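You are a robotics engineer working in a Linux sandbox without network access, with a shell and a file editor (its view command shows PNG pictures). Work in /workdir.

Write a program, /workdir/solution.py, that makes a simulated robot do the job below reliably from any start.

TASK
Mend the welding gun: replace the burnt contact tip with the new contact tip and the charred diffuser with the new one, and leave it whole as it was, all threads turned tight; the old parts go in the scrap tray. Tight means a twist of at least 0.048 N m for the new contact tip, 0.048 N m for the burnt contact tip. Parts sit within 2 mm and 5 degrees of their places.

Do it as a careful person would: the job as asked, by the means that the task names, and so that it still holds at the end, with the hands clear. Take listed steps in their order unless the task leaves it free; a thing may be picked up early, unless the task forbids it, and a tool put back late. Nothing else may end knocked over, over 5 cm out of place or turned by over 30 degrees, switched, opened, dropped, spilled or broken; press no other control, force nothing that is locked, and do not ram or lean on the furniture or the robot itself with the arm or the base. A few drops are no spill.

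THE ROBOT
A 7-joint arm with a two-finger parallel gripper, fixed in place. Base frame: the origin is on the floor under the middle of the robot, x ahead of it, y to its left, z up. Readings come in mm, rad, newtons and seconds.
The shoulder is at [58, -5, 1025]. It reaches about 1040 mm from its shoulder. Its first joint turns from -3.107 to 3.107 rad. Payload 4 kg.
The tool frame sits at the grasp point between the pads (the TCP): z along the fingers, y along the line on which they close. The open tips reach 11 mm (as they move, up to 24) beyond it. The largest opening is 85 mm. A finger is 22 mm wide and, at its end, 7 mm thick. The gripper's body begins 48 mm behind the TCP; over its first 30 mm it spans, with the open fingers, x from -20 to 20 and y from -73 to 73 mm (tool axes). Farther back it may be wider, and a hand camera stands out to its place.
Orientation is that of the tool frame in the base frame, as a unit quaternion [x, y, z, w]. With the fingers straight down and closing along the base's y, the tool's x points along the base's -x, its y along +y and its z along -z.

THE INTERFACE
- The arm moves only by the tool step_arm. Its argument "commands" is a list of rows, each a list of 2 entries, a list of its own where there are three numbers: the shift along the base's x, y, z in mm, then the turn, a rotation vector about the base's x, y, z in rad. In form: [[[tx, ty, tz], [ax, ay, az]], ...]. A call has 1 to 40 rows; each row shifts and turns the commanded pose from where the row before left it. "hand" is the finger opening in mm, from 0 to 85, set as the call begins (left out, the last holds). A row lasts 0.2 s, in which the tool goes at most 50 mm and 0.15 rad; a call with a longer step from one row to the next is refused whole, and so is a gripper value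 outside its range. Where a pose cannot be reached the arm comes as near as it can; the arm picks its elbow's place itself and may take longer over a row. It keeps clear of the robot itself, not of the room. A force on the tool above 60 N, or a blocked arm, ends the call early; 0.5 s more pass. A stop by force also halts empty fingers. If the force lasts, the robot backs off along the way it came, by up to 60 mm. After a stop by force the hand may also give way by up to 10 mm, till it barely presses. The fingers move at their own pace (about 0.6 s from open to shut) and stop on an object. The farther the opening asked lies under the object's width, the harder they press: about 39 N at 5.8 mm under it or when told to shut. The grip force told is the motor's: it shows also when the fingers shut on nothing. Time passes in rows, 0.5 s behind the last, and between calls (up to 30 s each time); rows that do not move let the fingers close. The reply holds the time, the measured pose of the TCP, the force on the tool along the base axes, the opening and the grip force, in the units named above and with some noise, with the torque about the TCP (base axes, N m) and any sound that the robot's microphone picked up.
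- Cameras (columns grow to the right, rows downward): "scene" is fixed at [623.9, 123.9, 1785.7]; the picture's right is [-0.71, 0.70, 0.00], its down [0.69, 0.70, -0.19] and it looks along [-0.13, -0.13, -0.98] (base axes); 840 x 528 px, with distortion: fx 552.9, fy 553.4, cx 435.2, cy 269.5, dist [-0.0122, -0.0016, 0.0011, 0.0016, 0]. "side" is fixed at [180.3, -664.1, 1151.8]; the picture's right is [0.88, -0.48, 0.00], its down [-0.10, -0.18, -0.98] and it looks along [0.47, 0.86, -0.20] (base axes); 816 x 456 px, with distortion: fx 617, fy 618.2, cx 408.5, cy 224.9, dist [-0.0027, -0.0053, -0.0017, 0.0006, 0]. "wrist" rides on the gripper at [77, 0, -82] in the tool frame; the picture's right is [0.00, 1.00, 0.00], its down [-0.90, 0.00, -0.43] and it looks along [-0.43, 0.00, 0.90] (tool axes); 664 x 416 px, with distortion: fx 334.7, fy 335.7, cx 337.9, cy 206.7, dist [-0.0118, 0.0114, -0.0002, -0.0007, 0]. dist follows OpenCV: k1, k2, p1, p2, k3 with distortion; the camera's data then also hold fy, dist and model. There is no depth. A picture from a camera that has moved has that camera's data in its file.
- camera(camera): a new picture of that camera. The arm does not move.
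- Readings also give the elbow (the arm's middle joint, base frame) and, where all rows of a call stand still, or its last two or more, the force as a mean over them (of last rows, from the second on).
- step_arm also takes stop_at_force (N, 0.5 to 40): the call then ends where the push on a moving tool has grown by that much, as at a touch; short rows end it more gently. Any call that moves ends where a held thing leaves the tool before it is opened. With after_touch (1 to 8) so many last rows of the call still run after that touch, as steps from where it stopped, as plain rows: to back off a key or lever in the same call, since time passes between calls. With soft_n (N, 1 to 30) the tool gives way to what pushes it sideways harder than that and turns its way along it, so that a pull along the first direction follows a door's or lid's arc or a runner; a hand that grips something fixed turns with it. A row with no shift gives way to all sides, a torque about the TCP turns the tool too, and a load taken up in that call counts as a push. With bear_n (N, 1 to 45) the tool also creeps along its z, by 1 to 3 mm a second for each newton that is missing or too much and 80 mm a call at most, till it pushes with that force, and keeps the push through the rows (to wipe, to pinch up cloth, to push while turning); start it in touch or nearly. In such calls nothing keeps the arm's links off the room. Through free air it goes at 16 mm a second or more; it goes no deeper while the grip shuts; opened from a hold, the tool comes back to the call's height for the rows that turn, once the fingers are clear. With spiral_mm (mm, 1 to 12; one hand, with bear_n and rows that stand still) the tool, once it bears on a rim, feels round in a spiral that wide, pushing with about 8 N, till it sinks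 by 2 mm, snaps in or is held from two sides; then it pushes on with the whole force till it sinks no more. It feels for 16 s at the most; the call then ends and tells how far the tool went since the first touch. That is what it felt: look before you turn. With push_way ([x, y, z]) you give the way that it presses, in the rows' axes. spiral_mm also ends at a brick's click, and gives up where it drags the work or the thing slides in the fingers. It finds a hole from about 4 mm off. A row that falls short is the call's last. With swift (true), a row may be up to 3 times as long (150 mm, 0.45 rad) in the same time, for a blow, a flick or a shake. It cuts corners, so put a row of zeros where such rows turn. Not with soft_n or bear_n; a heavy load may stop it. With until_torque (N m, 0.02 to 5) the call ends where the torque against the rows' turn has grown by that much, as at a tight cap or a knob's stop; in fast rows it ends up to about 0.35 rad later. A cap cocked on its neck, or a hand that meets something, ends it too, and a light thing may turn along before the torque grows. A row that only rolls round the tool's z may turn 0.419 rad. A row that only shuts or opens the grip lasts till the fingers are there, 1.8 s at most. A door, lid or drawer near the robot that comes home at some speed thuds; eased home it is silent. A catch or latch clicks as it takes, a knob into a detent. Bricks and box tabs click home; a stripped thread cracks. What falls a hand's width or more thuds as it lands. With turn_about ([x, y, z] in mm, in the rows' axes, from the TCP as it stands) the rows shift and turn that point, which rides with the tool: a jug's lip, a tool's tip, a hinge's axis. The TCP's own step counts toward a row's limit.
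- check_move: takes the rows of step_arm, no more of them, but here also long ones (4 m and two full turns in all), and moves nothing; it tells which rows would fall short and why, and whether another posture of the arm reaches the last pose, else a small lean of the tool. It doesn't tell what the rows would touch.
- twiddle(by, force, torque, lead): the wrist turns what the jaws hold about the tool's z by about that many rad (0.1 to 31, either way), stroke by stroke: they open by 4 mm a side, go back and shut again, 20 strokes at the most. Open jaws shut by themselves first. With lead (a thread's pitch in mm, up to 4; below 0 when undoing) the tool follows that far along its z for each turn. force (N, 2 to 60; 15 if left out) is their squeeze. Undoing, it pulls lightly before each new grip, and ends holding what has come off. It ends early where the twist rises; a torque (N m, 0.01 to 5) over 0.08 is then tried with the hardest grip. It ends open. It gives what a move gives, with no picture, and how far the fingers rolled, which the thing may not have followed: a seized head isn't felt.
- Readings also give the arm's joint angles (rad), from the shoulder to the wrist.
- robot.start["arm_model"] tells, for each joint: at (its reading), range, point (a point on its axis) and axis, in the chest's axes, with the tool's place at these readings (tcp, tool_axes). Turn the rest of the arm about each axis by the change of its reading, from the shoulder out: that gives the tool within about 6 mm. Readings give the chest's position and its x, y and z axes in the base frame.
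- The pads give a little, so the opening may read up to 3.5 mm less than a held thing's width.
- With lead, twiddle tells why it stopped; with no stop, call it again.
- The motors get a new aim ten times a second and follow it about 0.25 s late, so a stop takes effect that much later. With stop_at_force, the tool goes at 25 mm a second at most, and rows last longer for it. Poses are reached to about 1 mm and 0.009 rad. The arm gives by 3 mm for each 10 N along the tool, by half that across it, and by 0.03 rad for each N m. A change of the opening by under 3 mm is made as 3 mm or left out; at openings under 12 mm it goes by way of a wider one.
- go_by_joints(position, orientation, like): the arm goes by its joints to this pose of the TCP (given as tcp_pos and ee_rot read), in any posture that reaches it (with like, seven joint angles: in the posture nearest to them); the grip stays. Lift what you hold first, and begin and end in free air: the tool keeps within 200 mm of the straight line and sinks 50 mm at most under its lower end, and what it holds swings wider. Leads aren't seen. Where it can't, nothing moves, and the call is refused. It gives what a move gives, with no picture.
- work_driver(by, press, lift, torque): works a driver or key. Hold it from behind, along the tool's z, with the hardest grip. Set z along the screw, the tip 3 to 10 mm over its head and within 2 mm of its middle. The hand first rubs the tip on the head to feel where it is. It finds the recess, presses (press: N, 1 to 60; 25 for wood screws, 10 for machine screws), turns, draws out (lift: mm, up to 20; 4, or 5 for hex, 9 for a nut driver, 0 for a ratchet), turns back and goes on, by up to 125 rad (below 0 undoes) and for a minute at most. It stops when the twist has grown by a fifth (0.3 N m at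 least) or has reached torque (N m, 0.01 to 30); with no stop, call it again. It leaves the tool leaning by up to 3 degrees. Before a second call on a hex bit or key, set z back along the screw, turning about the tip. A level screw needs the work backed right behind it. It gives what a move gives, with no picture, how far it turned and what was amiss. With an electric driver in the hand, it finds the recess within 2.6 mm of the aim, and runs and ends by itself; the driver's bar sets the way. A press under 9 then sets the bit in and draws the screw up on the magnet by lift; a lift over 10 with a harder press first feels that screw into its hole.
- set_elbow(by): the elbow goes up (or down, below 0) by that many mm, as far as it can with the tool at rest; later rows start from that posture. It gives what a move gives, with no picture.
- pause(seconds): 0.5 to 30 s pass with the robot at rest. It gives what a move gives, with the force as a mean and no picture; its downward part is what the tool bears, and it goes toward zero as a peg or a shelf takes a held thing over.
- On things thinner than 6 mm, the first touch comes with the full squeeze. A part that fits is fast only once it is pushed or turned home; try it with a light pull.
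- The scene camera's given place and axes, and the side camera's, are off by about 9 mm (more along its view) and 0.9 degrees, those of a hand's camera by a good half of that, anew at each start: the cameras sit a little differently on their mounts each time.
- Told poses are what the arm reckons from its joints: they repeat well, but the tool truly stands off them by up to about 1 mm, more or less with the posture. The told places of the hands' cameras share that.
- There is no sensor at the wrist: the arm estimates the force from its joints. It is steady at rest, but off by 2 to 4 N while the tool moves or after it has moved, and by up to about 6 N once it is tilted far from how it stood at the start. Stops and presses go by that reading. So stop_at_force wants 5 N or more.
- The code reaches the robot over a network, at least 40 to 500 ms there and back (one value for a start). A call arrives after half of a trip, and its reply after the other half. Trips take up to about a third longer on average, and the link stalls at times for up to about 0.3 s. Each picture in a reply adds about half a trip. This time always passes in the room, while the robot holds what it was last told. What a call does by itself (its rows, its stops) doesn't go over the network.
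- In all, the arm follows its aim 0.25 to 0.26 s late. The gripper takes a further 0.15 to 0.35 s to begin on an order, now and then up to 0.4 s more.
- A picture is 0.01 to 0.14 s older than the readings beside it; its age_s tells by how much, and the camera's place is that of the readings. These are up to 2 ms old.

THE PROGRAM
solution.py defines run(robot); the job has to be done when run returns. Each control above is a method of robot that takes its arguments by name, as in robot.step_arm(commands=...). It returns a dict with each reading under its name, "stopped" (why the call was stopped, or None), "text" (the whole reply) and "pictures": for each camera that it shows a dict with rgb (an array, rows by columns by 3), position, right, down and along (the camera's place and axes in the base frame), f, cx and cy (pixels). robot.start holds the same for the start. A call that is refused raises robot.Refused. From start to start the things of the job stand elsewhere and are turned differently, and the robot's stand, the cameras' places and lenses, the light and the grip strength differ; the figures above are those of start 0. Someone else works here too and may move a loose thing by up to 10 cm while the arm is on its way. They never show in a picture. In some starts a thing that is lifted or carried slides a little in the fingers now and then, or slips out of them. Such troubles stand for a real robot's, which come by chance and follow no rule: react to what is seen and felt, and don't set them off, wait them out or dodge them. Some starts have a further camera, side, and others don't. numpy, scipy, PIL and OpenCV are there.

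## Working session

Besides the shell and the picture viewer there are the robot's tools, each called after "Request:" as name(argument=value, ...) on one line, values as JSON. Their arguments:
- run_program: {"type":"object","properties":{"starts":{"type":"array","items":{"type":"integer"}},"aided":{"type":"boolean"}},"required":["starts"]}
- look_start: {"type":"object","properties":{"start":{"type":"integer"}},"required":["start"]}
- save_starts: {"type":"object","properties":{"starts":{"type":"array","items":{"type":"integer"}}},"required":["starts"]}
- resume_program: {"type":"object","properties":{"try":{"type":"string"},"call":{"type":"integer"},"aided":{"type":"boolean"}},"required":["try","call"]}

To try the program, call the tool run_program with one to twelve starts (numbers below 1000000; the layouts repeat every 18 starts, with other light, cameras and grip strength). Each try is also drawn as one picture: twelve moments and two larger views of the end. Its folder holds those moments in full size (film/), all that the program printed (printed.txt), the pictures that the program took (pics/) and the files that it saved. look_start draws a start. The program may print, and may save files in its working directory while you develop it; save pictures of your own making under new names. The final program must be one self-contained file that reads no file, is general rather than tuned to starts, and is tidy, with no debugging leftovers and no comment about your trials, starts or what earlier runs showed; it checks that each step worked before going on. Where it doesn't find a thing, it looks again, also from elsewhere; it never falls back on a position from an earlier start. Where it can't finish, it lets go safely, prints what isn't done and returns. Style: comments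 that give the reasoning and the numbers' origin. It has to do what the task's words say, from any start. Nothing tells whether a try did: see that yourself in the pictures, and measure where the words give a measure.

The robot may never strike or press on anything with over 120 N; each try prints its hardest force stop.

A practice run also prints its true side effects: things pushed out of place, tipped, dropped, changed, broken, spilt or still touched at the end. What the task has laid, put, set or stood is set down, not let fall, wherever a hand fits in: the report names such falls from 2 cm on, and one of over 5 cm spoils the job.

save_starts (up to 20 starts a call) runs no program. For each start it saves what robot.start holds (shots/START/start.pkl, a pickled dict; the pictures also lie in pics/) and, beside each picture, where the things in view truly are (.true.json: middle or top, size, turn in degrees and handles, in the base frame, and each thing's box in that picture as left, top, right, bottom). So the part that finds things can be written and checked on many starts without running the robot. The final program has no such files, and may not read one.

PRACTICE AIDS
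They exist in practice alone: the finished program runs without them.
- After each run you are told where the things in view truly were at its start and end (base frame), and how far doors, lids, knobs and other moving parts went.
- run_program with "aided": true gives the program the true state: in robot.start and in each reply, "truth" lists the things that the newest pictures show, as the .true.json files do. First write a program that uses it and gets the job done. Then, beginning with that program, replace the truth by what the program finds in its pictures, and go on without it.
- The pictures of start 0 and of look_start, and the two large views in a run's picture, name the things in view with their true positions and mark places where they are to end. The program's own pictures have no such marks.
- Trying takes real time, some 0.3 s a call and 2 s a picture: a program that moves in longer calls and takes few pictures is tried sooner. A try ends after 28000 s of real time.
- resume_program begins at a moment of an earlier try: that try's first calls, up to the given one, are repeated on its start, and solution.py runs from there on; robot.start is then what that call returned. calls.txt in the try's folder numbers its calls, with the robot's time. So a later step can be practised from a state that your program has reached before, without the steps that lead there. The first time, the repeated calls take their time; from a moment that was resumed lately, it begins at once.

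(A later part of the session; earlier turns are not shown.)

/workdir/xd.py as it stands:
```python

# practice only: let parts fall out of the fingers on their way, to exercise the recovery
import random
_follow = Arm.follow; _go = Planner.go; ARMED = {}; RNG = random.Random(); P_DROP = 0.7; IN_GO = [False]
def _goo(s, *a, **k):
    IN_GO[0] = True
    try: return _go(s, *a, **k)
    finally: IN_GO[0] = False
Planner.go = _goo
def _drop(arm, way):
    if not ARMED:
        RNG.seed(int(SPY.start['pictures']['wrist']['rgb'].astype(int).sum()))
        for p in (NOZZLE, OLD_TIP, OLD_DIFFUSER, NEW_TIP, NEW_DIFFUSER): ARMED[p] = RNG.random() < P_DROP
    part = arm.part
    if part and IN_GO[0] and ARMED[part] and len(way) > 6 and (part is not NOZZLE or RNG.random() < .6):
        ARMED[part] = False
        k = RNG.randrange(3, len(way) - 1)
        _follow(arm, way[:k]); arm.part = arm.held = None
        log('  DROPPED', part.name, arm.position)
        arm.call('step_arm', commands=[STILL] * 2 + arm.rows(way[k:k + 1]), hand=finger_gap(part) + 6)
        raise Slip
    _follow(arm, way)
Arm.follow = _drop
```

Request:
run_program(starts=[36,37,38,39,40,41,42,45], aided=true)

```text
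start 36: the program ran to its end; ended at 1228 s after 513 calls; force stops 0; side effects: none; picture: runs/026_start36/film.png
truly, at the start (base frame, mm): new diffuser middle [745.0, 43.0, 751.0], turned 163.0 degrees; new contact tip middle [564.0, 83.0, 746.0], turned -168.0 degrees; gas nozzle middle [680.0, 100.0, 874.0], turned -90.0 degrees; burnt contact tip middle [680.0, 100.0, 892.0], turned -90.0 degrees; scrap tray top [536.0, 230.0, 744.0], turned -111.0 degrees; scrap tray middle [536.0, 230.0, 754.0], turned -111.0 degrees
truly, at the end (base frame, mm): new diffuser middle [680.0, 100.0, 869.0], turned 161.0 degrees; new contact tip middle [680.0, 100.0, 892.0], turned -48.0 degrees; gas nozzle middle [680.0, 100.0, 874.0], turned -92.0 degrees; burnt contact tip middle [541.0, 250.0, 762.0], turned 63.0 degrees; charred diffuser middle [522.0, 143.0, 751.0], turned 93.0 degrees; scrap tray top [536.0, 230.0, 744.0], turned -111.0 degrees; scrap tray middle [536.0, 230.0, 754.0], turned -111.0 degrees
Stopped: the hand can't get at the charred diffuser. Not done: see that the old parts are in the tray.
cpu 72 elbow 936 {'LOST': 5, 'LOOK_OVER': 6, '-> None': 12, 'take #': 11, 'snap': 1, 'thud': 3}

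start 37: the program ran to its end; ended at 1148 s after 508 calls; force stops 0; side effects: wg old diffuser on the floor; picture: runs/026_start37/film.png
truly, at the start (base frame, mm): new diffuser middle [469.0, 187.0, 751.0], turned -17.0 degrees; new contact tip middle [563.0, -20.0, 746.0], turned 77.0 degrees; gas nozzle middle [630.0, 150.0, 874.0], turned -90.0 degrees; burnt contact tip middle [630.0, 150.0, 892.0], turned -90.0 degrees; scrap tray top [473.0, 341.0, 744.0], turned -82.0 degrees; scrap tray middle [473.0, 341.0, 754.0], turned -82.0 degrees
truly, at the end (base frame, mm): new diffuser middle [630.0, 150.0, 869.0], turned 116.0 degrees; new contact tip middle [630.0, 150.0, 892.0], turned 82.0 degrees; gas nozzle middle [630.0, 150.0, 874.0], turned -139.0 degrees; charred diffuser middle [385.0, -141.0, 10.0], turned -173.0 degrees; scrap tray top [473.0, 341.0, 744.0], turned -82.0 degrees; scrap tray middle [473.0, 341.0, 754.0], turned -82.0 degrees
Stopped: the charred diffuser can't be found. Not done: see that the old parts are in the tray.
cpu 70 elbow 905 {'LOST': 4, 'LOOK_OVER': 7, '-> None': 12, 'take #': 8, 'snap': 1, 'thud': 5}

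start 38: the program ran to its end; ended at 2423 s after 239 calls; force stops 0; side effects: none; picture: runs/026_start38/film.png
truly, at the start (base frame, mm): new diffuser middle [578.0, 32.0, 751.0], turned -156.0 degrees; new contact tip middle [424.0, 119.0, 746.0], turned -176.0 degrees; gas nozzle middle [530.0, 100.0, 874.0], turned -90.0 degrees; burnt contact tip middle [530.0, 100.0, 892.0], turned -90.0 degrees; scrap tray top [391.0, 339.0, 744.0], turned -80.0 degrees
truly, at the end (base frame, mm): new diffuser middle [578.0, 32.0, 751.0], turned -156.0 degrees; new contact tip middle [424.0, 119.0, 746.0], turned -176.0 degrees; gas nozzle middle [417.0, -9.0, 753.0], turned 94.0 degrees; burnt contact tip middle [530.0, 100.0, 897.0], turned -71.0 degrees; charred diffuser middle [530.0, 100.0, 869.0], turned -90.0 degrees; scrap tray top [391.0, 339.0, 744.0], turned -80.0 degrees; leaflet middle [798.0, 165.0, 873.0], turned -96.0 degrees; scrap tray middle [391.0, 339.0, 754.0], turned -80.0 degrees
Stopped: the burnt contact tip can't be put away. Not done: scrap the burnt tip; scrap the charred diffuser; put on the new diffuser; screw in the new tip; press the nozzle home; see that the old parts are in the tray.
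cpu 20 elbow 1301 {'LOST': 9, 'take #': 9, 'thud': 1}

start 39: the program ran to its end; ended at 772 s after 294 calls; force stops 0; side effects: wg old tip was dropped, not set down; wg old diffuser was dropped, not set down; picture: runs/026_start39/film.png
truly, at the start (base frame, mm): new diffuser middle [618.0, -77.0, 751.0], turned -88.0 degrees; new contact tip middle [545.0, -10.0, 746.0], turned -74.0 degrees; gas nozzle middle [680.0, 200.0, 874.0], turned -90.0 degrees; burnt contact tip middle [680.0, 200.0, 892.0], turned -90.0 degrees; scrap tray top [564.0, 454.0, 744.0], turned -118.0 degrees
truly, at the end (base frame, mm): new diffuser middle [680.0, 200.0, 869.0], turned -89.0 degrees; new contact tip middle [680.0, 200.0, 892.0], turned 134.0 degrees; gas nozzle middle [680.0, 200.0, 874.0], turned -89.0 degrees; burnt contact tip middle [577.0, 434.0, 762.0], turned -131.0 degrees; charred diffuser middle [521.0, 458.0, 755.0], turned -128.0 degrees; scrap tray top [564.0, 454.0, 744.0], turned -118.0 degrees
The gun is mended and the old parts are in the scrap tray.
cpu 31 elbow 1010 {'LOST': 3, 'take #': 7, 'snap': 1, 'thud': 4}

start 40: the program ran to its end; ended at 1120 s after 445 calls; force stops 0; side effects: wg old diffuser on the floor; wg old tip was dropped, not set down; picture: runs/026_start40/film.png
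truly, at the start (base frame, mm): new diffuser middle [585.0, 191.0, 751.0], turned -30.0 degrees; new contact tip middle [722.0, 109.0, 746.0], turned -97.0 degrees; gas nozzle middle [680.0, 200.0, 874.0], turned -90.0 degrees; burnt contact tip middle [680.0, 200.0, 892.0], turned -90.0 degrees; scrap tray top [549.0, 457.0, 744.0], turned -70.0 degrees
truly, at the end (base frame, mm): new diffuser middle [680.0, 200.0, 869.0], turned 59.0 degrees; new contact tip middle [680.0, 200.0, 892.0], turned -94.0 degrees; gas nozzle middle [680.0, 200.0, 874.0], turned -91.0 degrees; burnt contact tip middle [576.0, 408.0, 762.0], turned -41.0 degrees; scrap tray top [549.0, 457.0, 744.0], turned -70.0 degrees
Stopped: the charred diffuser can't be found. Not done: see that the old parts are in the tray.
cpu 53 elbow 935 {'LOST': 4, 'LOOK_OVER': 4, '-> None': 8, 'take #': 8, 'snap': 1, 'thud': 5}

start 41: the program ran to its end; ended at 926 s after 321 calls; force stops 0; side effects: none; picture: runs/026_start41/film.png
truly, at the start (base frame, mm): new diffuser middle [588.0, 121.0, 751.0], turned -69.0 degrees; new contact tip middle [559.0, 261.0, 746.0], turned 158.0 degrees; gas nozzle middle [630.0, 200.0, 874.0], turned -90.0 degrees; burnt contact tip middle [630.0, 200.0, 892.0], turned -90.0 degrees; scrap tray top [481.0, 454.0, 744.0], turned -94.0 degrees
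truly, at the end (base frame, mm): new diffuser middle [630.0, 200.0, 869.0], turned -71.0 degrees; new contact tip middle [630.0, 200.0, 892.0], turned -63.0 degrees; gas nozzle middle [630.0, 200.0, 874.0], turned -88.0 degrees; burnt contact tip middle [478.0, 480.0, 762.0], turned -104.0 degrees; charred diffuser middle [478.0, 427.0, 755.0], turned -90.0 degrees; scrap tray top [481.0, 454.0, 744.0], turned -94.0 degrees
The gun is mended and the old parts are in the scrap tray.
cpu 33 elbow 1036 {'LOST': 2, 'take #': 8, 'snap': 1, 'thud': 1}

start 42: the program ran to its end; ended at 862 s after 333 calls; force stops 0; side effects: wg old tip was dropped, not set down; picture: runs/026_start42/film.png
truly, at the start (base frame, mm): new diffuser middle [640.0, -186.0, 751.0], turned 20.0 degrees; new contact tip middle [678.0, -111.0, 746.0], turned -70.0 degrees; gas nozzle middle [580.0, 50.0, 874.0], turned -90.0 degrees; burnt contact tip middle [580.0, 50.0, 892.0], turned -90.0 degrees; scrap tray top [446.0, 172.0, 744.0], turned -70.0 degrees; scrap tray middle [446.0, 172.0, 754.0], turned -70.0 degrees
truly, at the end (base frame, mm): new diffuser middle [580.0, 50.0, 869.0], turned 21.0 degrees; new contact tip middle [580.0, 50.0, 892.0], turned -88.0 degrees; gas nozzle middle [580.0, 50.0, 874.0], turned -84.0 degrees; burnt contact tip middle [534.0, 121.0, 749.0], turned 139.0 degrees; charred diffuser middle [484.0, 173.0, 755.0], turned -85.0 degrees; scrap tray top [446.0, 172.0, 744.0], turned -70.0 degrees; scrap tray middle [446.0, 172.0, 754.0], turned -70.0 degrees; leaflet middle [857.0, 76.0, 873.0], turned -97.0 degrees
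The gun is mended and the old parts are in the scrap tray.
cpu 42 elbow 1112 {'LOST': 2, 'LOOK_OVER': 2, '-> None': 5, 'take #': 7, 'snap': 1, 'thud': 2}

start 45: the program ran to its end; ended at 683 s after 253 calls; force stops 0; side effects: wg old tip was dropped, not set down; picture: runs/026_start45/film.png
truly, at the start (base frame, mm): new diffuser middle [542.0, 8.0, 751.0], turned 83.0 degrees; new contact tip middle [603.0, -33.0, 746.0], turned -169.0 degrees; gas nozzle middle [630.0, 50.0, 874.0], turned -90.0 degrees; burnt contact tip middle [630.0, 50.0, 892.0], turned -90.0 degrees; scrap tray top [487.0, 306.0, 744.0], turned -107.0 degrees
truly, at the end (base frame, mm): new diffuser middle [630.0, 50.0, 869.0], turned 83.0 degrees; new contact tip middle [630.0, 50.0, 892.0], turned 103.0 degrees; gas nozzle middle [630.0, 50.0, 874.0], turned -87.0 degrees; burnt contact tip middle [514.0, 312.0, 750.0], turned -86.0 degrees; charred diffuser middle [481.0, 279.0, 755.0], turned -90.0 degrees; scrap tray top [488.0, 307.0, 744.0], turned -107.0 degrees; scrap tray middle [488.0, 307.0, 754.0], turned -107.0 degrees
The gun is mended and the old parts are in the scrap tray.
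cpu 29 elbow 1087 {'LOST': 1, 'take #': 6, 'snap': 1, 'thud': 1}
```

```bash
cd /workdir && ls && wc -l p1.py p2.py p3.py dev.py xd.py && ls runs | tail -30
```

```text
a1.py
a10.py
a11.py
a12.py
a13.py
a14.py
a15.py
a2.py
a3.py
a4.py
a5.py
a6.py
a7.py
a8.py
a9.py
cal.py
cal2.py
col.py
data
dev.py
ds.py
e1.py
e2.py
ed.py
fing.py
fing2.py
full.py
good_017.py
good_021.py
good_024.py
hg.py
lib0.py
mk.sh
mont.py
mounts.pkl
mounts2.pkl
mounts3.pkl
moved.py
p1.py
p2.py
p3.py
pics
runs
rv.py
shots
solution.py
start0
t1.py
t2.py
t3.py
t4.py
tv.py
v
x1.py
x2.py
x3.py
xd.py
  415 p1.py
  260 p2.py
  954 p3.py
   78 dev.py
   23 xd.py
 1730 total
022_start28
022_start29
022_start30
023_start31
024_start23
024_start30
024_start31
024_start32
024_start33
024_start34
024_start35
024_start36
025_start36
025_start37
025_start38
025_start39
025_start40
025_start41
025_start42
025_start43
025_start44
025_start45
026_start36
026_start37
026_start38
026_start39
026_start40
026_start41
026_start42
026_start45
```

```bash
cd /workdir && cat p1.py
```

```text
"""Mend the welding gun: swap its contact tip and its diffuser.

The nozzle is pulled off and stood on the bench, the burnt tip is unscrewed and
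the charred diffuser lifted off, both into the scrap tray. The new diffuser goes
on, the new tip is stood in its bore and screwed tight, and the nozzle is pressed
home. Everything is found with the hand's camera, which is calibrated first.

Lengths are in mm, angles in degrees unless a name or comment says otherwise.
"""
import contextlib
import functools
import itertools
import math
from dataclasses import dataclass

import cv2
import numpy as np
from scipy.ndimage import binary_opening, distance_transform_edt, label, maximum_filter
from scipy.optimize import least_squares, minimize
from scipy.spatial.transform import Rotation

UP = np.array([0.0, 0.0, 1.0])


class Trouble(Exception):
    """A step that can't be done; the text says what is amiss."""


# ---------------------------------------------------------------- the things

@dataclass(frozen=True)
class Part:
    """A turned part, measured in close pictures. Its axis runs from foot to head."""
    name: str
    profile: tuple   # (height above the foot, radius) along the outside
    bores: tuple     # radius of the opening in the foot and in the head, 0 for none
    hold: float      # the height at which it is gripped
    seat: float      # how far its foot stands over the bench when it is home on the gun
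    travel: float    # how far it has to rise from there to be free of the gun
    started: float   # up to how far over its seat it is properly on, if not yet home
    home: float      # and up to how far over it a part that is home may be measured
    bare_foot: float   # how much of its foot the fingers must leave free to put it on
    tints: tuple     # its colours, in the terms of View.tint
    spread: tuple    # how far light and sheen move them
    sure: float = 0.3    # the score from which a close look is believed; look-alikes reach 2/3 of it
    holes: float = 0.0   # height of a ring of holes, where only that tells head from foot

    @property
    def length(self):
        return self.profile[-1][0]

    @property
    def radius(self):
        return max(r for _, r in self.profile)

    def likeness(self, tints):
        """From 0 to 1, how much each of these tints looks like the part."""
        away = [(((tints - np.float32(t)) / np.float32(self.spread)) ** 2).sum(-1) for t in self.tints]
        return np.exp(-0.5 * np.min(away, 0))


TIP = dict(profile=((0, 3), (8, 3), (8, 6), (30, 6), (33.5, 4.8), (36, 2.8)),
           bores=(0, 0), hold=22, seat=134, travel=8, started=7, home=3.2, bare_foot=6.5)
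SLEEVE = dict(profile=((0, 9.5), (22, 9.5)),
              bores=(7, 7), hold=11, seat=118, travel=24, started=4, home=2, bare_foot=-12)
NEW_TIP = Part("new contact tip", **TIP, tints=((.58, -.3, -.25),), spread=(.2, .16, .6))
OLD_TIP = Part("burnt contact tip", **TIP, tints=((.26, .09, -1.45),), spread=(.17, .09, .5))
# The diffusers' further tints are those in the hand's shade, lying face up, and in the red tray.
NEW_DIFFUSER = Part("new diffuser", **SLEEVE, holes=13.7,
                    tints=((.135, .07, .15), (.12, .015, -.3), (.165, .1, .55)), spread=(.05, .06, .45))
OLD_DIFFUSER = Part("charred diffuser", **SLEEVE,
                    tints=((.34, -.08, -.85), (.4, -.01, -1.3)), spread=(.14, .1, .55))
# The nozzle is dull metal: it mirrors the bench where it stands and the ceiling where it lies.
NOZZLE = Part("gas nozzle", profile=((0, 12.5), (52, 12.5), (76, 10.5)),
              bores=(10, 8), hold=40, seat=96, travel=74, started=18, home=2, bare_foot=0,
              tints=((.025, -.09, -.55), (.09, -.055, -.45), (.165, -.005, -.3),
                     (.18, .05, .1), (.145, .1, .45)), spread=(.05, .045, .25), sure=0.26)

THREAD_PITCH = 1.25
TRAY_SIZE, TRAY_WALL, TRAY_FLOOR = (150, 110), 28, 4


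@dataclass
class Pose:
    """Where a part is: its middle and the unit vector from its foot to its head."""
    middle: np.ndarray
    axis: np.ndarray
    score: float = 0.0

    @property
    def standing(self):
        return abs(self.axis[2]) > 0.7

    def at(self, part, height):
        """The point of the part's axis at that height above its foot."""
        return self.middle + (height - part.length / 2) * self.axis


def unit(v):
    return v / max(np.linalg.norm(v), 1e-9)


def heading(angle):
    return np.array([math.cos(math.radians(angle)), math.sin(math.radians(angle)), 0.0])


def bearing(v):
    return math.degrees(math.atan2(v[1], v[0]))


# ------------------------------------------------------------------ the hand

def fingertip(opening):
    """How far the tips lie beyond the TCP: they swing on 57 mm links."""
    return math.sqrt(57.15 ** 2 - (opening / 2 - 4.9) ** 2) - 32.6


def finger_boxes(opening):
    """Pads, finger backs and knuckles as (x, y, z) ranges in the tool frame."""
    y, z = opening / 2, fingertip(opening)
    boxes = [((-11, 11), (y, y + 7), (z - 38, z)),
             ((-8, 8), (y, y + 12), (z - 45, z - 6)),
             ((-18, 18), (y, y + 32), (z - 62, z - 36))]
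    return boxes + [(x, (-b, -a), z) for x, (a, b), z in boxes]


# --------------------------------------------------------------------- seeing

GREY = (.14, .11)      # the tint of white and grey things


def log_colour(rgb):
    """log red/green, log blue/green and log brightness: gain and cast only shift these."""
    c = np.log(cv2.GaussianBlur(rgb.astype(np.float32), (0, 0), 0.7) + 4)
    return np.dstack([c[..., 0] - c[..., 1], c[..., 2] - c[..., 1], c.mean(2)])


def sample(image, px):
    """The image's values at pixel positions px[..., 2], zero outside of it."""
    count = px.size // 2
    grid = np.zeros((count // 256 + 1, 256, 2), np.float32)   # remap wants a picture-like map
    grid.reshape(-1, 2)[:count] = px.reshape(-1, 2)
    values = cv2.remap(image, grid, None, cv2.INTER_LINEAR)
    return values.reshape(grid.size // 2, -1)[:count].reshape(px.shape[:-1] + image.shape[2:])


class View:
    """A picture of the hand's camera with the pose of the tool that took it."""

    LENS_AT = np.array([77.0, 0.0, -82.0])   # the camera's nominal place on the tool

    def __init__(self, picture, tcp, tool, opening):
        self.colour = log_colour(picture["rgb"])
        self.glare = self.colour[..., 2] > math.log(248)
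        self.tcp, self.tool, self.opening = tcp, tool, opening
        self.lens = np.array([[picture["f"], 0, picture["cx"]],
                              [0, picture.get("fy", picture["f"]), picture["cy"]], [0, 0, 1]])
        self.dist = np.array(picture.get("dist", np.zeros(5)), float)
        self.told_axes = Rotation.from_matrix(np.column_stack(
            [picture["right"], picture["down"], picture["along"]])).as_matrix()
        self.mount(np.zeros(6))

    def mount(self, error):
        """Take account of the mount's error: a shift in tool axes, a turn (rad) in its own."""
        self.eye = self.tcp + self.tool @ (self.LENS_AT + error[:3])
        self.axes = self.told_axes @ Rotation.from_rotvec(error[3:]).as_matrix()

    def develop(self, error, bench_colour):
        """Work out the tint (colour less the bench's) and which pixels the fingers leave."""
        self.mount(error)
        self.tint = self.colour - bench_colour.astype(np.float32)
        self.tint[self.glare, :2] = GREY     # the camera's cast is lost where it is dazzled
        self.clear = np.ones(self.tint.shape[:2], np.float32)
        for box in finger_boxes(self.opening):
            corners = self.tcp + np.array(list(itertools.product(*box))) @ self.tool.T
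            cv2.fillConvexPoly(self.clear, cv2.convexHull(self.project(corners).astype(np.int32)), 0)
        self.clear = cv2.erode(self.clear, np.ones((7, 7)))
        return self

    def usable(self, in_hand):
        """1 where a part can show: between the pads too, if they are holding it."""
        return np.ones_like(self.clear) if in_hand else self.clear

    def project(self, points):
        c = (points - self.eye) @ self.axes
        depth = np.maximum(c[..., 2], 1.0)
        # Far outside the picture the distortion's polynomial would fold points back in.
        x, y = np.clip(c[..., 0] / depth, -2, 2), np.clip(c[..., 1] / depth, -2, 2)
        k1, k2, p1, p2, k3 = self.dist
        r = x * x + y * y
        g = 1 + r * (k1 + r * (k2 + r * k3))
        u = x * g + 2 * p1 * x * y + p2 * (r + 2 * x * x)
        v = y * g + 2 * p2 * x * y + p1 * (r + 2 * y * y)
        return np.stack([u * self.lens[0, 0] + self.lens[0, 2],
                         v * self.lens[1, 1] + self.lens[1, 2]], -1)

    def bench(self):
        """1 where the green top shows; the cuts lie half way to grey and to the nozzle's olive."""
        red, blue, light = cv2.split(cv2.blur(self.tint, (3, 3)))
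        return ((red < .075) & (red - blue < .085) & (blue < .1) & (light > -1.0)).astype(np.float32)

    def backdrop(self):
        """1 on all that a part may lie on: the top, the tray and the gun's bluish plate."""
        red, blue, _ = cv2.split(cv2.blur(self.tint, (3, 3)))
        return np.maximum.reduce([self.bench(), self.red(), np.float32(blue - red > .05)])

    def red(self):
        """1 on the red of the tray and the gun's handle; copper and wood lack its blue."""
        red, blue, _ = cv2.split(self.tint)
        return ((red > .4) & (blue > -.02)).astype(np.float32)


def bench_colour(views):
    """The median of the greenish pixels: the top's two ratios sum to -.3, grey's to 0."""
    colours = np.concatenate([v.colour[::4, ::4].reshape(-1, 3) for v in views])
    green = colours[colours[:, 0] + colours[:, 1] < -.16]
    if len(green) < 0.05 * len(colours):
        raise Trouble("no bench in view")
    return np.median(green, 0)


# ---------------------------------------------------------------- calibration

class Matches:
    """Spots that two pictures share; the two rays of each must meet."""

    def __init__(self, views):
        self.views = views
        spots = [self.spots(v) for v in views]
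        rows = []
        for i, j in itertools.combinations(range(len(views)), 2):
            (px, rays_i, looks_i), (_, rays_j, looks_j) = spots[i], spots[j]
            for best, second in cv2.BFMatcher().knnMatch(looks_i, looks_j, k=2):
                if best.distance < 0.8 * second.distance:
                    a, b = best.queryIdx, best.trainIdx
                    rows.append((i, j, px[a], rays_i[a], rays_j[b]))
        self.columns = [np.array(c) for c in zip(*rows)]
        # The told mount is good to some 10 mm at the bench: wider misses are mismatches.
        _, miss, depths, sine = self.meet(np.zeros(6))
        keep = (np.abs(miss) < 12) & (depths.min(0) > 150) & (depths.max(0) < 900) & (sine > .15)
        self.columns = [c[keep] for c in self.columns]

    @staticmethod
    def spots(view):
        """SIFT spots, with the contrast evened out so that the bench's mottle counts too."""
        light = view.colour[..., 2]
        even = 128 + 110 * np.tanh((light - cv2.GaussianBlur(light, (0, 0), 12)) / 0.2)
        sift = cv2.SIFT_create(1500, contrastThreshold=0.015, enable_precise_upscale=True)
        keys, looks = sift.detectAndCompute(even.astype(np.uint8), None)
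        px = np.array([k.pt for k in keys])
        flat = cv2.undistortPoints(px[:, None], view.lens, view.dist)[:, 0]
        return px, np.column_stack([flat, np.ones(len(flat))]), looks

    def meet(self, error):
        """Per match: the point, the rays' miss in pixels, both depths, their angle's sine."""
        for view in self.views:
            view.mount(error)
        i, j, _, a, b = self.columns
        axes = np.array([v.axes for v in self.views])
        eyes = np.array([v.eye for v in self.views])
        a, b = np.einsum("nij,nj->ni", axes[i], a), np.einsum("nij,nj->ni", axes[j], b)
        base, normal = eyes[j] - eyes[i], np.cross(a, b)
        sine = np.linalg.norm(normal, axis=1) + 1e-9
        depths = np.array([(np.cross(base, ray) * normal).sum(1) for ray in (b, a)]) / sine ** 2
        miss = (base * normal).sum(1) / sine * self.views[0].lens[0, 0] / np.hypot(*depths)
        return eyes[i] + depths[0][:, None] * a, miss, depths, sine


def shift_by_pads(views, error):
    """Refine the camera's place on the bright side faces of the wide open pads.

    Far spots fix the camera's turn well but its place only to 2 mm. The pads stand
    still in the mean of the pictures, and grips are aimed relative to them.
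    """
    light = np.mean([v.colour[..., 2] for v in views], 0)
    inside, outside = [], []
    for side in (-1, 1):
        # The face lies at x = 11, |y| from 43.8 to 48.8, and ends at z = -26.3.
        edges = [((43.8, z), (.3, 0)) for z in np.linspace(-24.3, 3.7, 20)]
        edges += [((48.8, z), (-.3, 0)) for z in np.linspace(-24.3, -2.3, 20)]
        edges += [((y, -26.3), (0, .3)) for y in np.linspace(44.5, 48.1, 14)]
        for (y, z), (dy, dz) in edges:
            inside.append((11, side * (y + dy), z + dz))
            outside.append((11, side * (y - dy), z - dz))
    view = views[0]
    view.mount(error)

    def contrast(shifts):
        shifts = np.atleast_2d(shifts)[:, None]
        bright, dark = (sample(light, view.project(view.tcp + (np.array(p) - shifts) @ view.tool.T))
                        for p in (inside, outside))
        return np.tanh((bright - dark) / 0.4).mean(1)

    shifts = np.array(list(itertools.product(np.arange(-4.8, 4.9, 0.4), repeat=3)))
    shift, cost = polish(lambda s: -contrast(s)[0], shifts[contrast(shifts).argmax()], [.3] * 3)
    return shift if cost < -0.4 else np.zeros(3)


def polish(cost, start, steps):
    """The nearby minimum of cost and its value; steps are the first trial steps."""
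    simplex = np.asarray(start, float) + np.vstack([np.zeros(len(steps)), np.diag(steps)])
    best = minimize(cost, start, method="Nelder-Mead",
                    options=dict(initial_simplex=simplex, xatol=0.03, fatol=1e-3, maxfev=250))
    return best.x, best.fun


def calibrate(views):
    """The mount's error, the bench's colour and its rough height, from a sweep of views."""
    colour, matches = bench_colour(views), Matches(views)
    if len(matches.columns[0]) < 60:
        raise Trouble("too little in view to calibrate the camera")
    error = np.zeros(6)
    for scale in (3, 1, 0.5):
        error = least_squares(lambda e: matches.meet(e)[1], error, loss="cauchy", f_scale=scale,
                              x_scale=[1, 1, 1, .003, .003, .003]).x
    for _ in range(2):
        error[:3] += shift_by_pads(views, error)
        error[3:] = least_squares(lambda turn: matches.meet(np.r_[error[:3], turn])[1], error[3:],
                                  loss="cauchy", f_scale=0.5, x_scale=.003).x
    points, miss, _, _ = matches.meet(error)
    first, _, px, _, _ = matches.columns
    on_bench = np.zeros(len(px), bool)
    for i, view in enumerate(views):
        green = view.develop(error, colour).bench()
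        on_bench[first == i] = sample(green, px[first == i]) > 0.5
    heights = points[on_bench & (np.abs(miss) < 1.5), 2]
    if len(heights) < 10:
        raise Trouble("the bench's height can't be made out")
    crowd = (np.abs(heights[:, None] - heights) < 3).sum(1)
    return error, colour, np.median(heights[np.abs(heights - heights[crowd.argmax()]) < 4])


# ------------------------------------------------------------- fitting a part

def outline(part, pose, eye):
    """The edges of a part as seen from eye: points, and the outward direction at each."""
    foot = pose.at(part, 0)
    eye_height = (eye - foot) @ pose.axis
    toward = eye - foot - eye_height * pose.axis
    eye_off = np.linalg.norm(toward)
    toward = unit(toward)
    h, r = np.array([(0, 0), *part.profile, (part.length, 0)], float).T
    dh, dr = np.diff(h), np.diff(r)
    # Each face, the two ends among them, is turned to the eye within this angle of its side.
    graze = np.arccos(((dh * r[:-1] + dr * (eye_height - h[:-1])) / (dh * eye_off + 1e-9)).clip(-1, 1))
    rows = []     # height, radius, angle round the axis (rad), and 1 on a ring

    def spread(start, end, length):
        count = max(round(length / 2.4), 1)      # a point every 2.4 mm
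        return [start + (end - start) * (k + .5) / count for k in range(count)]

    def ring(height, radius, first, last):
        if (last - first) * radius > 1:
            rows.extend((height, radius, a, 1) for a in spread(first, last, (last - first) * radius))

    for i in range(len(dh)):
        if dh[i] and 0 < graze[i] < math.pi:
            rows += [(h[i] + t * dh[i], r[i] + t * dr[i], graze[i], 0) for t in spread(0, 1, dh[i])]
        if i and dr[i - 1] * dh[i] >= dh[i - 1] * dr[i]:
            # A sharp rim shows wherever a face of it does, a soft bend only against the background.
            first, last = sorted(graze[i - 1:i + 1])
            ring(h[i], r[i], first if dh[i] and dh[i - 1] else 0, last)
    ring(0, part.bores[0], 0, graze[0])
    ring(part.length, part.bores[1], 0, graze[-1])
    heights, radii, angles, on_ring = np.vstack([rows, np.multiply(rows, [1, 1, -1, 1])]).T
    radial = np.cos(angles)[:, None] * toward + np.sin(angles)[:, None] * np.cross(pose.axis, toward)
    points = foot + heights[:, None] * pose.axis + radii[:, None] * radial
    normals = np.cross(np.where(on_ring[:, None], np.cross(pose.axis, radial), pose.axis), points - eye)
    # Seen from the head's side, a tip's shoulder hides some of its thread.
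    shoulder = h[r.argmax()]
    share = (shoulder - heights) / np.maximum(eye_height - heights, 1e-6)
    passing = np.linalg.norm(points + share[:, None] * (eye - points) - pose.at(part, shoulder), axis=1)
    shown = (share <= 0) | (share > 1) | (passing > part.radius)
    return points[shown], (normals / np.linalg.norm(normals, axis=1, keepdims=True))[shown]


def edge_score(part, pose, views, shifts=np.zeros((1, 3)), reach=1.0, in_hand=False):
    """From 0 to 1, how clearly the part's outline shows, for each shift of its pose.

    Colours are compared `reach` pixels to either side of the outline.
    """
    total, count = np.zeros(len(shifts)), np.zeros(len(shifts))
    for view in views:
        points, normals = outline(part, pose, view.eye)
        step = normals * reach * ((points - view.eye) @ view.axes[:, 2:]) / view.lens[0, 0]
        points = points + shifts[:, None]
        a, b = view.project(points + step), view.project(points - step)
        usable = view.usable(in_hand)
        seen = np.minimum(sample(usable, a), sample(usable, b)) > 0.99
        # Colour ratios change about half as much across an edge as brightness does.
        jump = np.linalg.norm((sample(view.tint, a) - sample(view.tint, b)) * (2, 2, 1), axis=-1)
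        total += (seen * jump / (jump + 0.3)).sum(1) / seen.shape[1]
        count += seen.mean(1)
    # An outline that only a few of the views show counts for less.
    return total / np.maximum(count, 0.7 * math.sqrt(len(views) or 1))


def skin(part, pose, eye, heights, angles):
    """Points on a part's side: a row for each height, angles counted from the eye's side."""
    toward = unit(np.cross(pose.axis, np.cross(eye - pose.middle, pose.axis)))
    angles = np.radians(angles)[:, None]
    radial = np.cos(angles) * toward + np.sin(angles) * np.cross(pose.axis, toward)
    heights = np.asarray(heights, float)[:, None, None]
    radii = np.interp(heights, *zip(*part.profile))
    return pose.at(part, heights) + radii * radial


def skin_tints(part, pose, views, in_hand=False):
    """The tints seen on the side of the part, where no finger is in the way."""
    tints = []
    for view in views:
        heights = np.linspace(.25, .85, 7) * part.length
        px = view.project(skin(part, pose, view.eye, heights, [-40, -20, 0, 20, 40]))
        tints.append(sample(view.tint, px)[sample(view.usable(in_hand), px) > .99])
    return np.concatenate(tints)
```

```bash
cd /workdir && cat p2.py
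```

```text
def scored(part, pose, views, in_hand=False):
    """The pose with a score from 0 to 1, which needs both the outline and the colour."""
    tints = skin_tints(part, pose, views, in_hand)
    colour = part.likeness(tints).mean() if len(tints) else 0
    edges = edge_score(part, pose, views, in_hand=in_hand)[0]
    return Pose(pose.middle, pose.axis, edges * math.sqrt(colour))


def hole_depth(part, pose, views):
    """How much darker than their surroundings the spots are where the holes should be."""
    depths = []
    for view in views:
        heights = part.holes + np.array([-2.5, 0, 2.5])
        px = view.project(skin(part, pose, view.eye, heights, np.arange(-48, 49, 4)))
        if sample(view.clear, px).min() > .99:
            below, ring, above = sample(view.tint, px)[..., 2]
            depths.append((np.minimum(below, above) - ring).max())
    return np.mean(depths or [0])


def refine(part, rough, views, span=4.5, rises=(0,), turns=(0, -7, 7)):
    """The best fitting pose within span of a rough one, near one of these rises and turns."""
    steps = np.arange(-span, span + .1, 1.5)
    shifts = np.array(list(itertools.product(steps, steps, rises)))

    def posed(x):
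        axis = rough.axis if rough.standing else heading(bearing(rough.axis) + x[3])
        return Pose(rough.middle + x[:3], axis)

    turns = [0] if rough.standing else turns
    coarse = np.array([edge_score(part, posed(np.r_[0, 0, 0, t]), views, shifts, 1.5) for t in turns])
    turn, shift = np.unravel_index(coarse.argmax(), coarse.shape)
    start = np.r_[shifts[shift], turns[turn]]
    free = np.diag([.5, .5, .5, 2])[[True, True, len(rises) > 1, not rough.standing]]
    x, _ = polish(lambda x: -edge_score(part, posed(start + x @ free), views)[0],
                  np.zeros(len(free)), np.ones(len(free)))
    return scored(part, posed(start + x @ free), views)


def either_way(part, rough, views):
    """As refine, for a part that was found by its colour and may be the other way round."""
    # A lying diffuser is nearly square from above, so its colour says nothing of its turn.
    turns = range(-90, 90, 12) if part.length < 3 * part.radius else (0, -7, 7)
    one = refine(part, rough, views, span=1.5 * (part.length // 6 + 1), turns=turns)
    other = refine(part, Pose(one.middle, -one.axis), views, span=6)
    if part.holes:
        # A standing part is taken as upright unless the holes speak clearly against it.
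        lead = 0.05 if one.standing else 0
        return one if hole_depth(part, one, views) + lead > hole_depth(part, other, views) else other
    return one if one.score + 0.01 * one.standing > other.score else other


def fit_in_hand(part, expected, view):
    """A held part's pose in the tool frame. Between flat pads it can only slide and pivot."""
    def posed(dx, dz, turn):
        axis = Rotation.from_euler("y", turn, degrees=True).apply(expected.axis)
        return Pose(expected.at(part, part.hold) + [dx, 0, dz] - (part.hold - part.length / 2) * axis, axis)

    def seen(pose):
        return Pose(view.tcp + view.tool @ pose.middle, view.tool @ pose.axis)

    def doubt(dx, dz, turn):
        # One picture shows distance poorly, so a slide has to be borne out by the outline.
        return 0.012 * np.sqrt(0.5 + dx ** 2 + dz ** 2 + (turn / 3) ** 2)

    dx, dz = np.array(list(itertools.product(np.arange(-9, 9.1, 1.0), repeat=2))).T
    shifts = np.column_stack([dx, 0 * dx, dz]) @ view.tool.T
    turns = np.arange(-24, 25, 3)
    coarse = np.array([edge_score(part, seen(posed(0, 0, t)), [view], shifts, 2.0, True) - doubt(dx, dz, t)
                       for t in turns])
    turn, shift = np.unravel_index(coarse.argmax(), coarse.shape)
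    x, _ = polish(lambda x: doubt(*x) - edge_score(part, seen(posed(*x)), [view], in_hand=True)[0],
                  [dx[shift], dz[shift], turns[turn]], [.4, .4, 1])
    pose = posed(*x)
    return Pose(pose.middle, pose.axis, scored(part, seen(pose), [view], True).score)


# ------------------------------------------------------- the bench from above

CELL = 2.0
CORNER = np.array([250.0, -600.0])      # the grid covers all that the arm reaches ahead of it
GRID = CORNER + CELL * np.indices((400, 650)).transpose(1, 2, 0)


def cells(points):
    """The grid indices under these points."""
    index = np.rint((np.asarray(points)[..., :2] - CORNER) / CELL).astype(int)
    return index[..., 0].clip(0, GRID.shape[0] - 1), index[..., 1].clip(0, GRID.shape[1] - 1)


def outside(points, middle, angle, size):
    """How far points lie outside of a turned rectangle; below 0 inside."""
    offset = points[..., :2] - middle[:2]
    return np.maximum(np.abs(offset @ heading(angle)[:2]) - size[0] / 2,
                      np.abs(offset @ heading(angle + 90)[:2]) - size[1] / 2)


def from_above(views, images, height):
    """For each cell at that height, the images' sum and the number of views that see it."""
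    points = np.dstack([GRID, np.full(GRID.shape[:2], height)])
    sums = sum(sample(np.dstack([image * view.clear, view.clear]), view.project(points))
               for view, image in zip(views, images))
    return sums[..., 0], sums[..., 1]


def best_boxes(values, size, angles, area, count):
    """Places in area where a rectangle stands out most: (contrast, middle, angle) for each."""
    band = 3 + size[1] / 6
    reach = int((math.hypot(*size) / 2 + 2 * band) / CELL)
    offsets = CELL * (np.indices((2 * reach + 1,) * 2).transpose(1, 2, 0) - reach)
    contrasts = []
    for angle in angles:
        out = outside(offsets, np.zeros(2), angle, size)
        inside, ring = out < 0, (out > 1) & (out < 1 + band)
        contrasts.append(cv2.filter2D(values, -1, inside / inside.sum() - ring / ring.sum()))
    best, which = np.max(contrasts, 0) * area, np.argmax(contrasts, 0)
    peaks = np.argwhere((best == maximum_filter(best, int(size[0] / CELL))) & (best > 0.04))
    peaks = sorted(map(tuple, peaks), key=lambda cell: -best[cell])[:count]
    return [(best[cell], GRID[cell], angles[which[cell]]) for cell in peaks]


def rough_poses(part, views, level, area, lying=True):
    """Where the views agree on the part's colour and size, standing or lying at that level."""
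    # Being unlike the backdrop helps where shade or glare spoil a part's own colour.
    images = [np.maximum(part.likeness(view.tint), 0.4 * (1 - view.backdrop())) for view in views]

    def agreed(height):
        total, count = from_above(views, images, level + height)
        return total / np.maximum(count, 1.5)

    width = 2 * part.radius
    upright = np.mean([agreed(share * part.length) for share in (.3, .5, .7)], 0)
    poses = [Pose(np.r_[xy, level + part.length / 2], UP)
             for _, xy, _ in best_boxes(upright, (.85 * width, .85 * width), [0], area, 5)]
    if lying:
        flat = best_boxes(agreed(part.radius), (.9 * part.length, width), range(0, 180, 12), area, 5)
        poses += [Pose(np.r_[xy, level + part.radius], heading(angle)) for _, xy, angle in flat]
    return poses


class Bench:
    """What is known of the bench: its level, where it is bare, and how high things stand."""

    def __init__(self, views, level):
        self.level = level
        self.gun = self.tray = None      # each (position, heading) once it is found
        self.parts = {}                  # where each part was last seen or left
        self.bare = np.zeros(GRID.shape[:2], bool)
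        self.top = np.zeros(GRID.shape[:2], bool)
        self.update(views)

    def update(self, views):
        """A cell is bare if any view shows it so, since tall things hide the top behind them."""
        votes, count = from_above(views, [view.bench() for view in views], self.level)
        self.bare = (votes > 0.5) | (self.bare & (count < 1.5))
        if self.tray and self.bare[outside(GRID, *self.tray, TRAY_SIZE) < -5].mean() > 0.1:
            self.tray = None      # it has been moved
        patches, _ = label((votes > 0.6 * count) & (count > 1.5) | self.top)
        if patches.any():
            largest = np.argwhere(patches == np.bincount(patches[patches > 0]).argmax())
            hull = cv2.convexHull(largest[:, ::-1].astype(np.int32))
            self.top = cv2.fillConvexPoly(self.top.astype(np.uint8), hull, 1).astype(bool)

    def find_gun(self, nozzle):
        """The gun's plate runs from under the nozzle, 180 mm along its handle."""
        strip = np.array(list(itertools.product(range(40, 180, 5), range(-33, 34, 3))))
        covered = [1 - self.bare[cells(nozzle + strip @ [heading(a), heading(a + 90)])].mean()
                   for a in range(360)]
        self.gun = np.r_[nozzle[:2], self.level], int(np.argmax(covered))

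    def find_tray(self, views):
        """Look for the tray; its score is the share of red in its outline, less that round it."""
        total, count = from_above(views, [view.red() for view in views], self.level + TRAY_WALL / 2)
        found = best_boxes(total / np.maximum(count, 1), TRAY_SIZE, range(0, 180, 5), self.top, 1)
        for score, middle, angle in found:
            # With a part of it out of view, the outline would fit in more ways than one.
            if score > 0.6 and (count[outside(GRID, middle, angle, TRAY_SIZE) < 12] > 0.5).mean() > 0.9:
                self.tray = np.r_[middle, self.level], angle
                return True
        return False

    def seat(self, part):
        return Pose(self.gun[0] + (part.seat + part.length / 2) * UP, UP)

    def on_gun(self, pose):
        offset = pose.middle - self.gun[0]
        return np.hypot(*offset[:2]) < 30 and offset[2] > NOZZLE.seat

    def in_tray(self, pose):
        low = pose.middle[2] < self.level + TRAY_WALL
        return low and outside(pose.middle, *self.tray, TRAY_SIZE) < -5

    def along_gun(self, start, end, width):
        """The cells of a strip along the gun, counted from its nozzle."""
        position, angle = self.gun
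        return outside(GRID, position + heading(angle) * (start + end) / 2, angle, (end - start, width)) < 0

    def floors(self):
        """The height of what a part may rest on: the top, the gun's 8 mm plate, the tray."""
        heights = np.where(self.along_gun(-31, 182, 72), 8.0, 0.0)
        if self.tray:
            heights[outside(GRID, *self.tray, TRAY_SIZE) < 2] = TRAY_FLOOR
        return heights

    def footprint(self, part, pose, margin):
        size = (2 * part.radius if pose.standing else part.length, 2 * part.radius)
        if pose.standing:
            return np.linalg.norm(GRID - pose.middle[:2], axis=2) < part.radius + margin
        return outside(GRID, pose.middle, bearing(pose.axis), size) < margin

    def heights(self, without=None, torch=True, neck=True):
        """How high things reach in each cell, but for one part and perhaps the gun's torch and neck."""
        heights = self.floors()
        if self.tray:
            heights[np.abs(outside(GRID, *self.tray, TRAY_SIZE) + 2) < 5] = TRAY_WALL
        # The neck and handle lie 85 mm high; the cable comes down behind them.
        for strip in [(50, 230, 54), (230, 320, 70)] + neck * [(-13, 50, 26)]:
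            heights[self.along_gun(*strip)] = 85
        # Between the robot and the top's edge is only air.
        strange = ~self.bare & (heights == 0) & (GRID[..., 0] > np.percentile(GRID[self.top, 0], 2))
        loose = [(part, pose) for part, pose in self.parts.items() if not self.on_gun(pose)]
        for part, pose in loose:
            # Two views leave a small hidden patch round a part.
            strange &= ~self.footprint(part, pose, 2 + part.radius / 2)
        strange = binary_opening(strange, np.ones((3, 3)))     # specks are stains or shadows
        # Strange things count as 30 mm high; wide ones rise as steeply as the leaning leaflet.
        heights[strange] = (1.9 * CELL * distance_transform_edt(strange))[strange].clip(30, 280)
        for part, pose in loose:
            if part != without:
                top = pose.middle[2] - self.level + (part.length / 2 if pose.standing else part.radius)
                under = self.footprint(part, pose, 1)
                heights[under] = np.maximum(heights[under], top)
        if torch:
            heights[self.footprint(NOZZLE, self.seat(NOZZLE), 1)] = NOZZLE.seat + NOZZLE.length + 8
        return self.level + heights

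    def search(self, part, views, near=None):
        """The part's likely poses on the bench or in the tray, the best first."""
        # The leaflet, which has the parts' pictures on it, is told by its rise and left out.
        tall = self.heights(without=part, torch=False) > self.level + 90
        area = self.top & (CELL * distance_transform_edt(~tall) > 50)
        area &= np.linalg.norm(GRID, axis=2) < 920      # beyond this no grip reaches
        if near is not None:
            area &= np.linalg.norm(GRID - near[:2], axis=2) < 130
        floors = self.floors()
        poses = [either_way(part, Pose(rough.middle + floors[cells(rough.middle)] * UP, rough.axis), views)
                 for rough in rough_poses(part, views, self.level, area)]
        return sorted(poses, key=lambda pose: -pose.score)

    def free_spot(self, part):
        """An open place to put a part, near the gun but with room for the hand all round."""
        open_top = self.top & self.bare & (self.heights(without=part) <= self.level)
        room = CELL * distance_transform_edt(open_top)
        from_gun = np.linalg.norm(GRID - self.gun[0][:2], axis=2)
        # Room counts up to 80 mm, the hand's half width. The camera sticks out 100 mm.
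        merit = 10 * room.clip(0, 80) - np.abs(from_gun - 140)
        merit -= 3 * (np.linalg.norm(GRID, axis=2) - 680).clip(0)    # well within reach
        return np.r_[GRID[np.unravel_index(merit.argmax(), merit.shape)], self.level]
```

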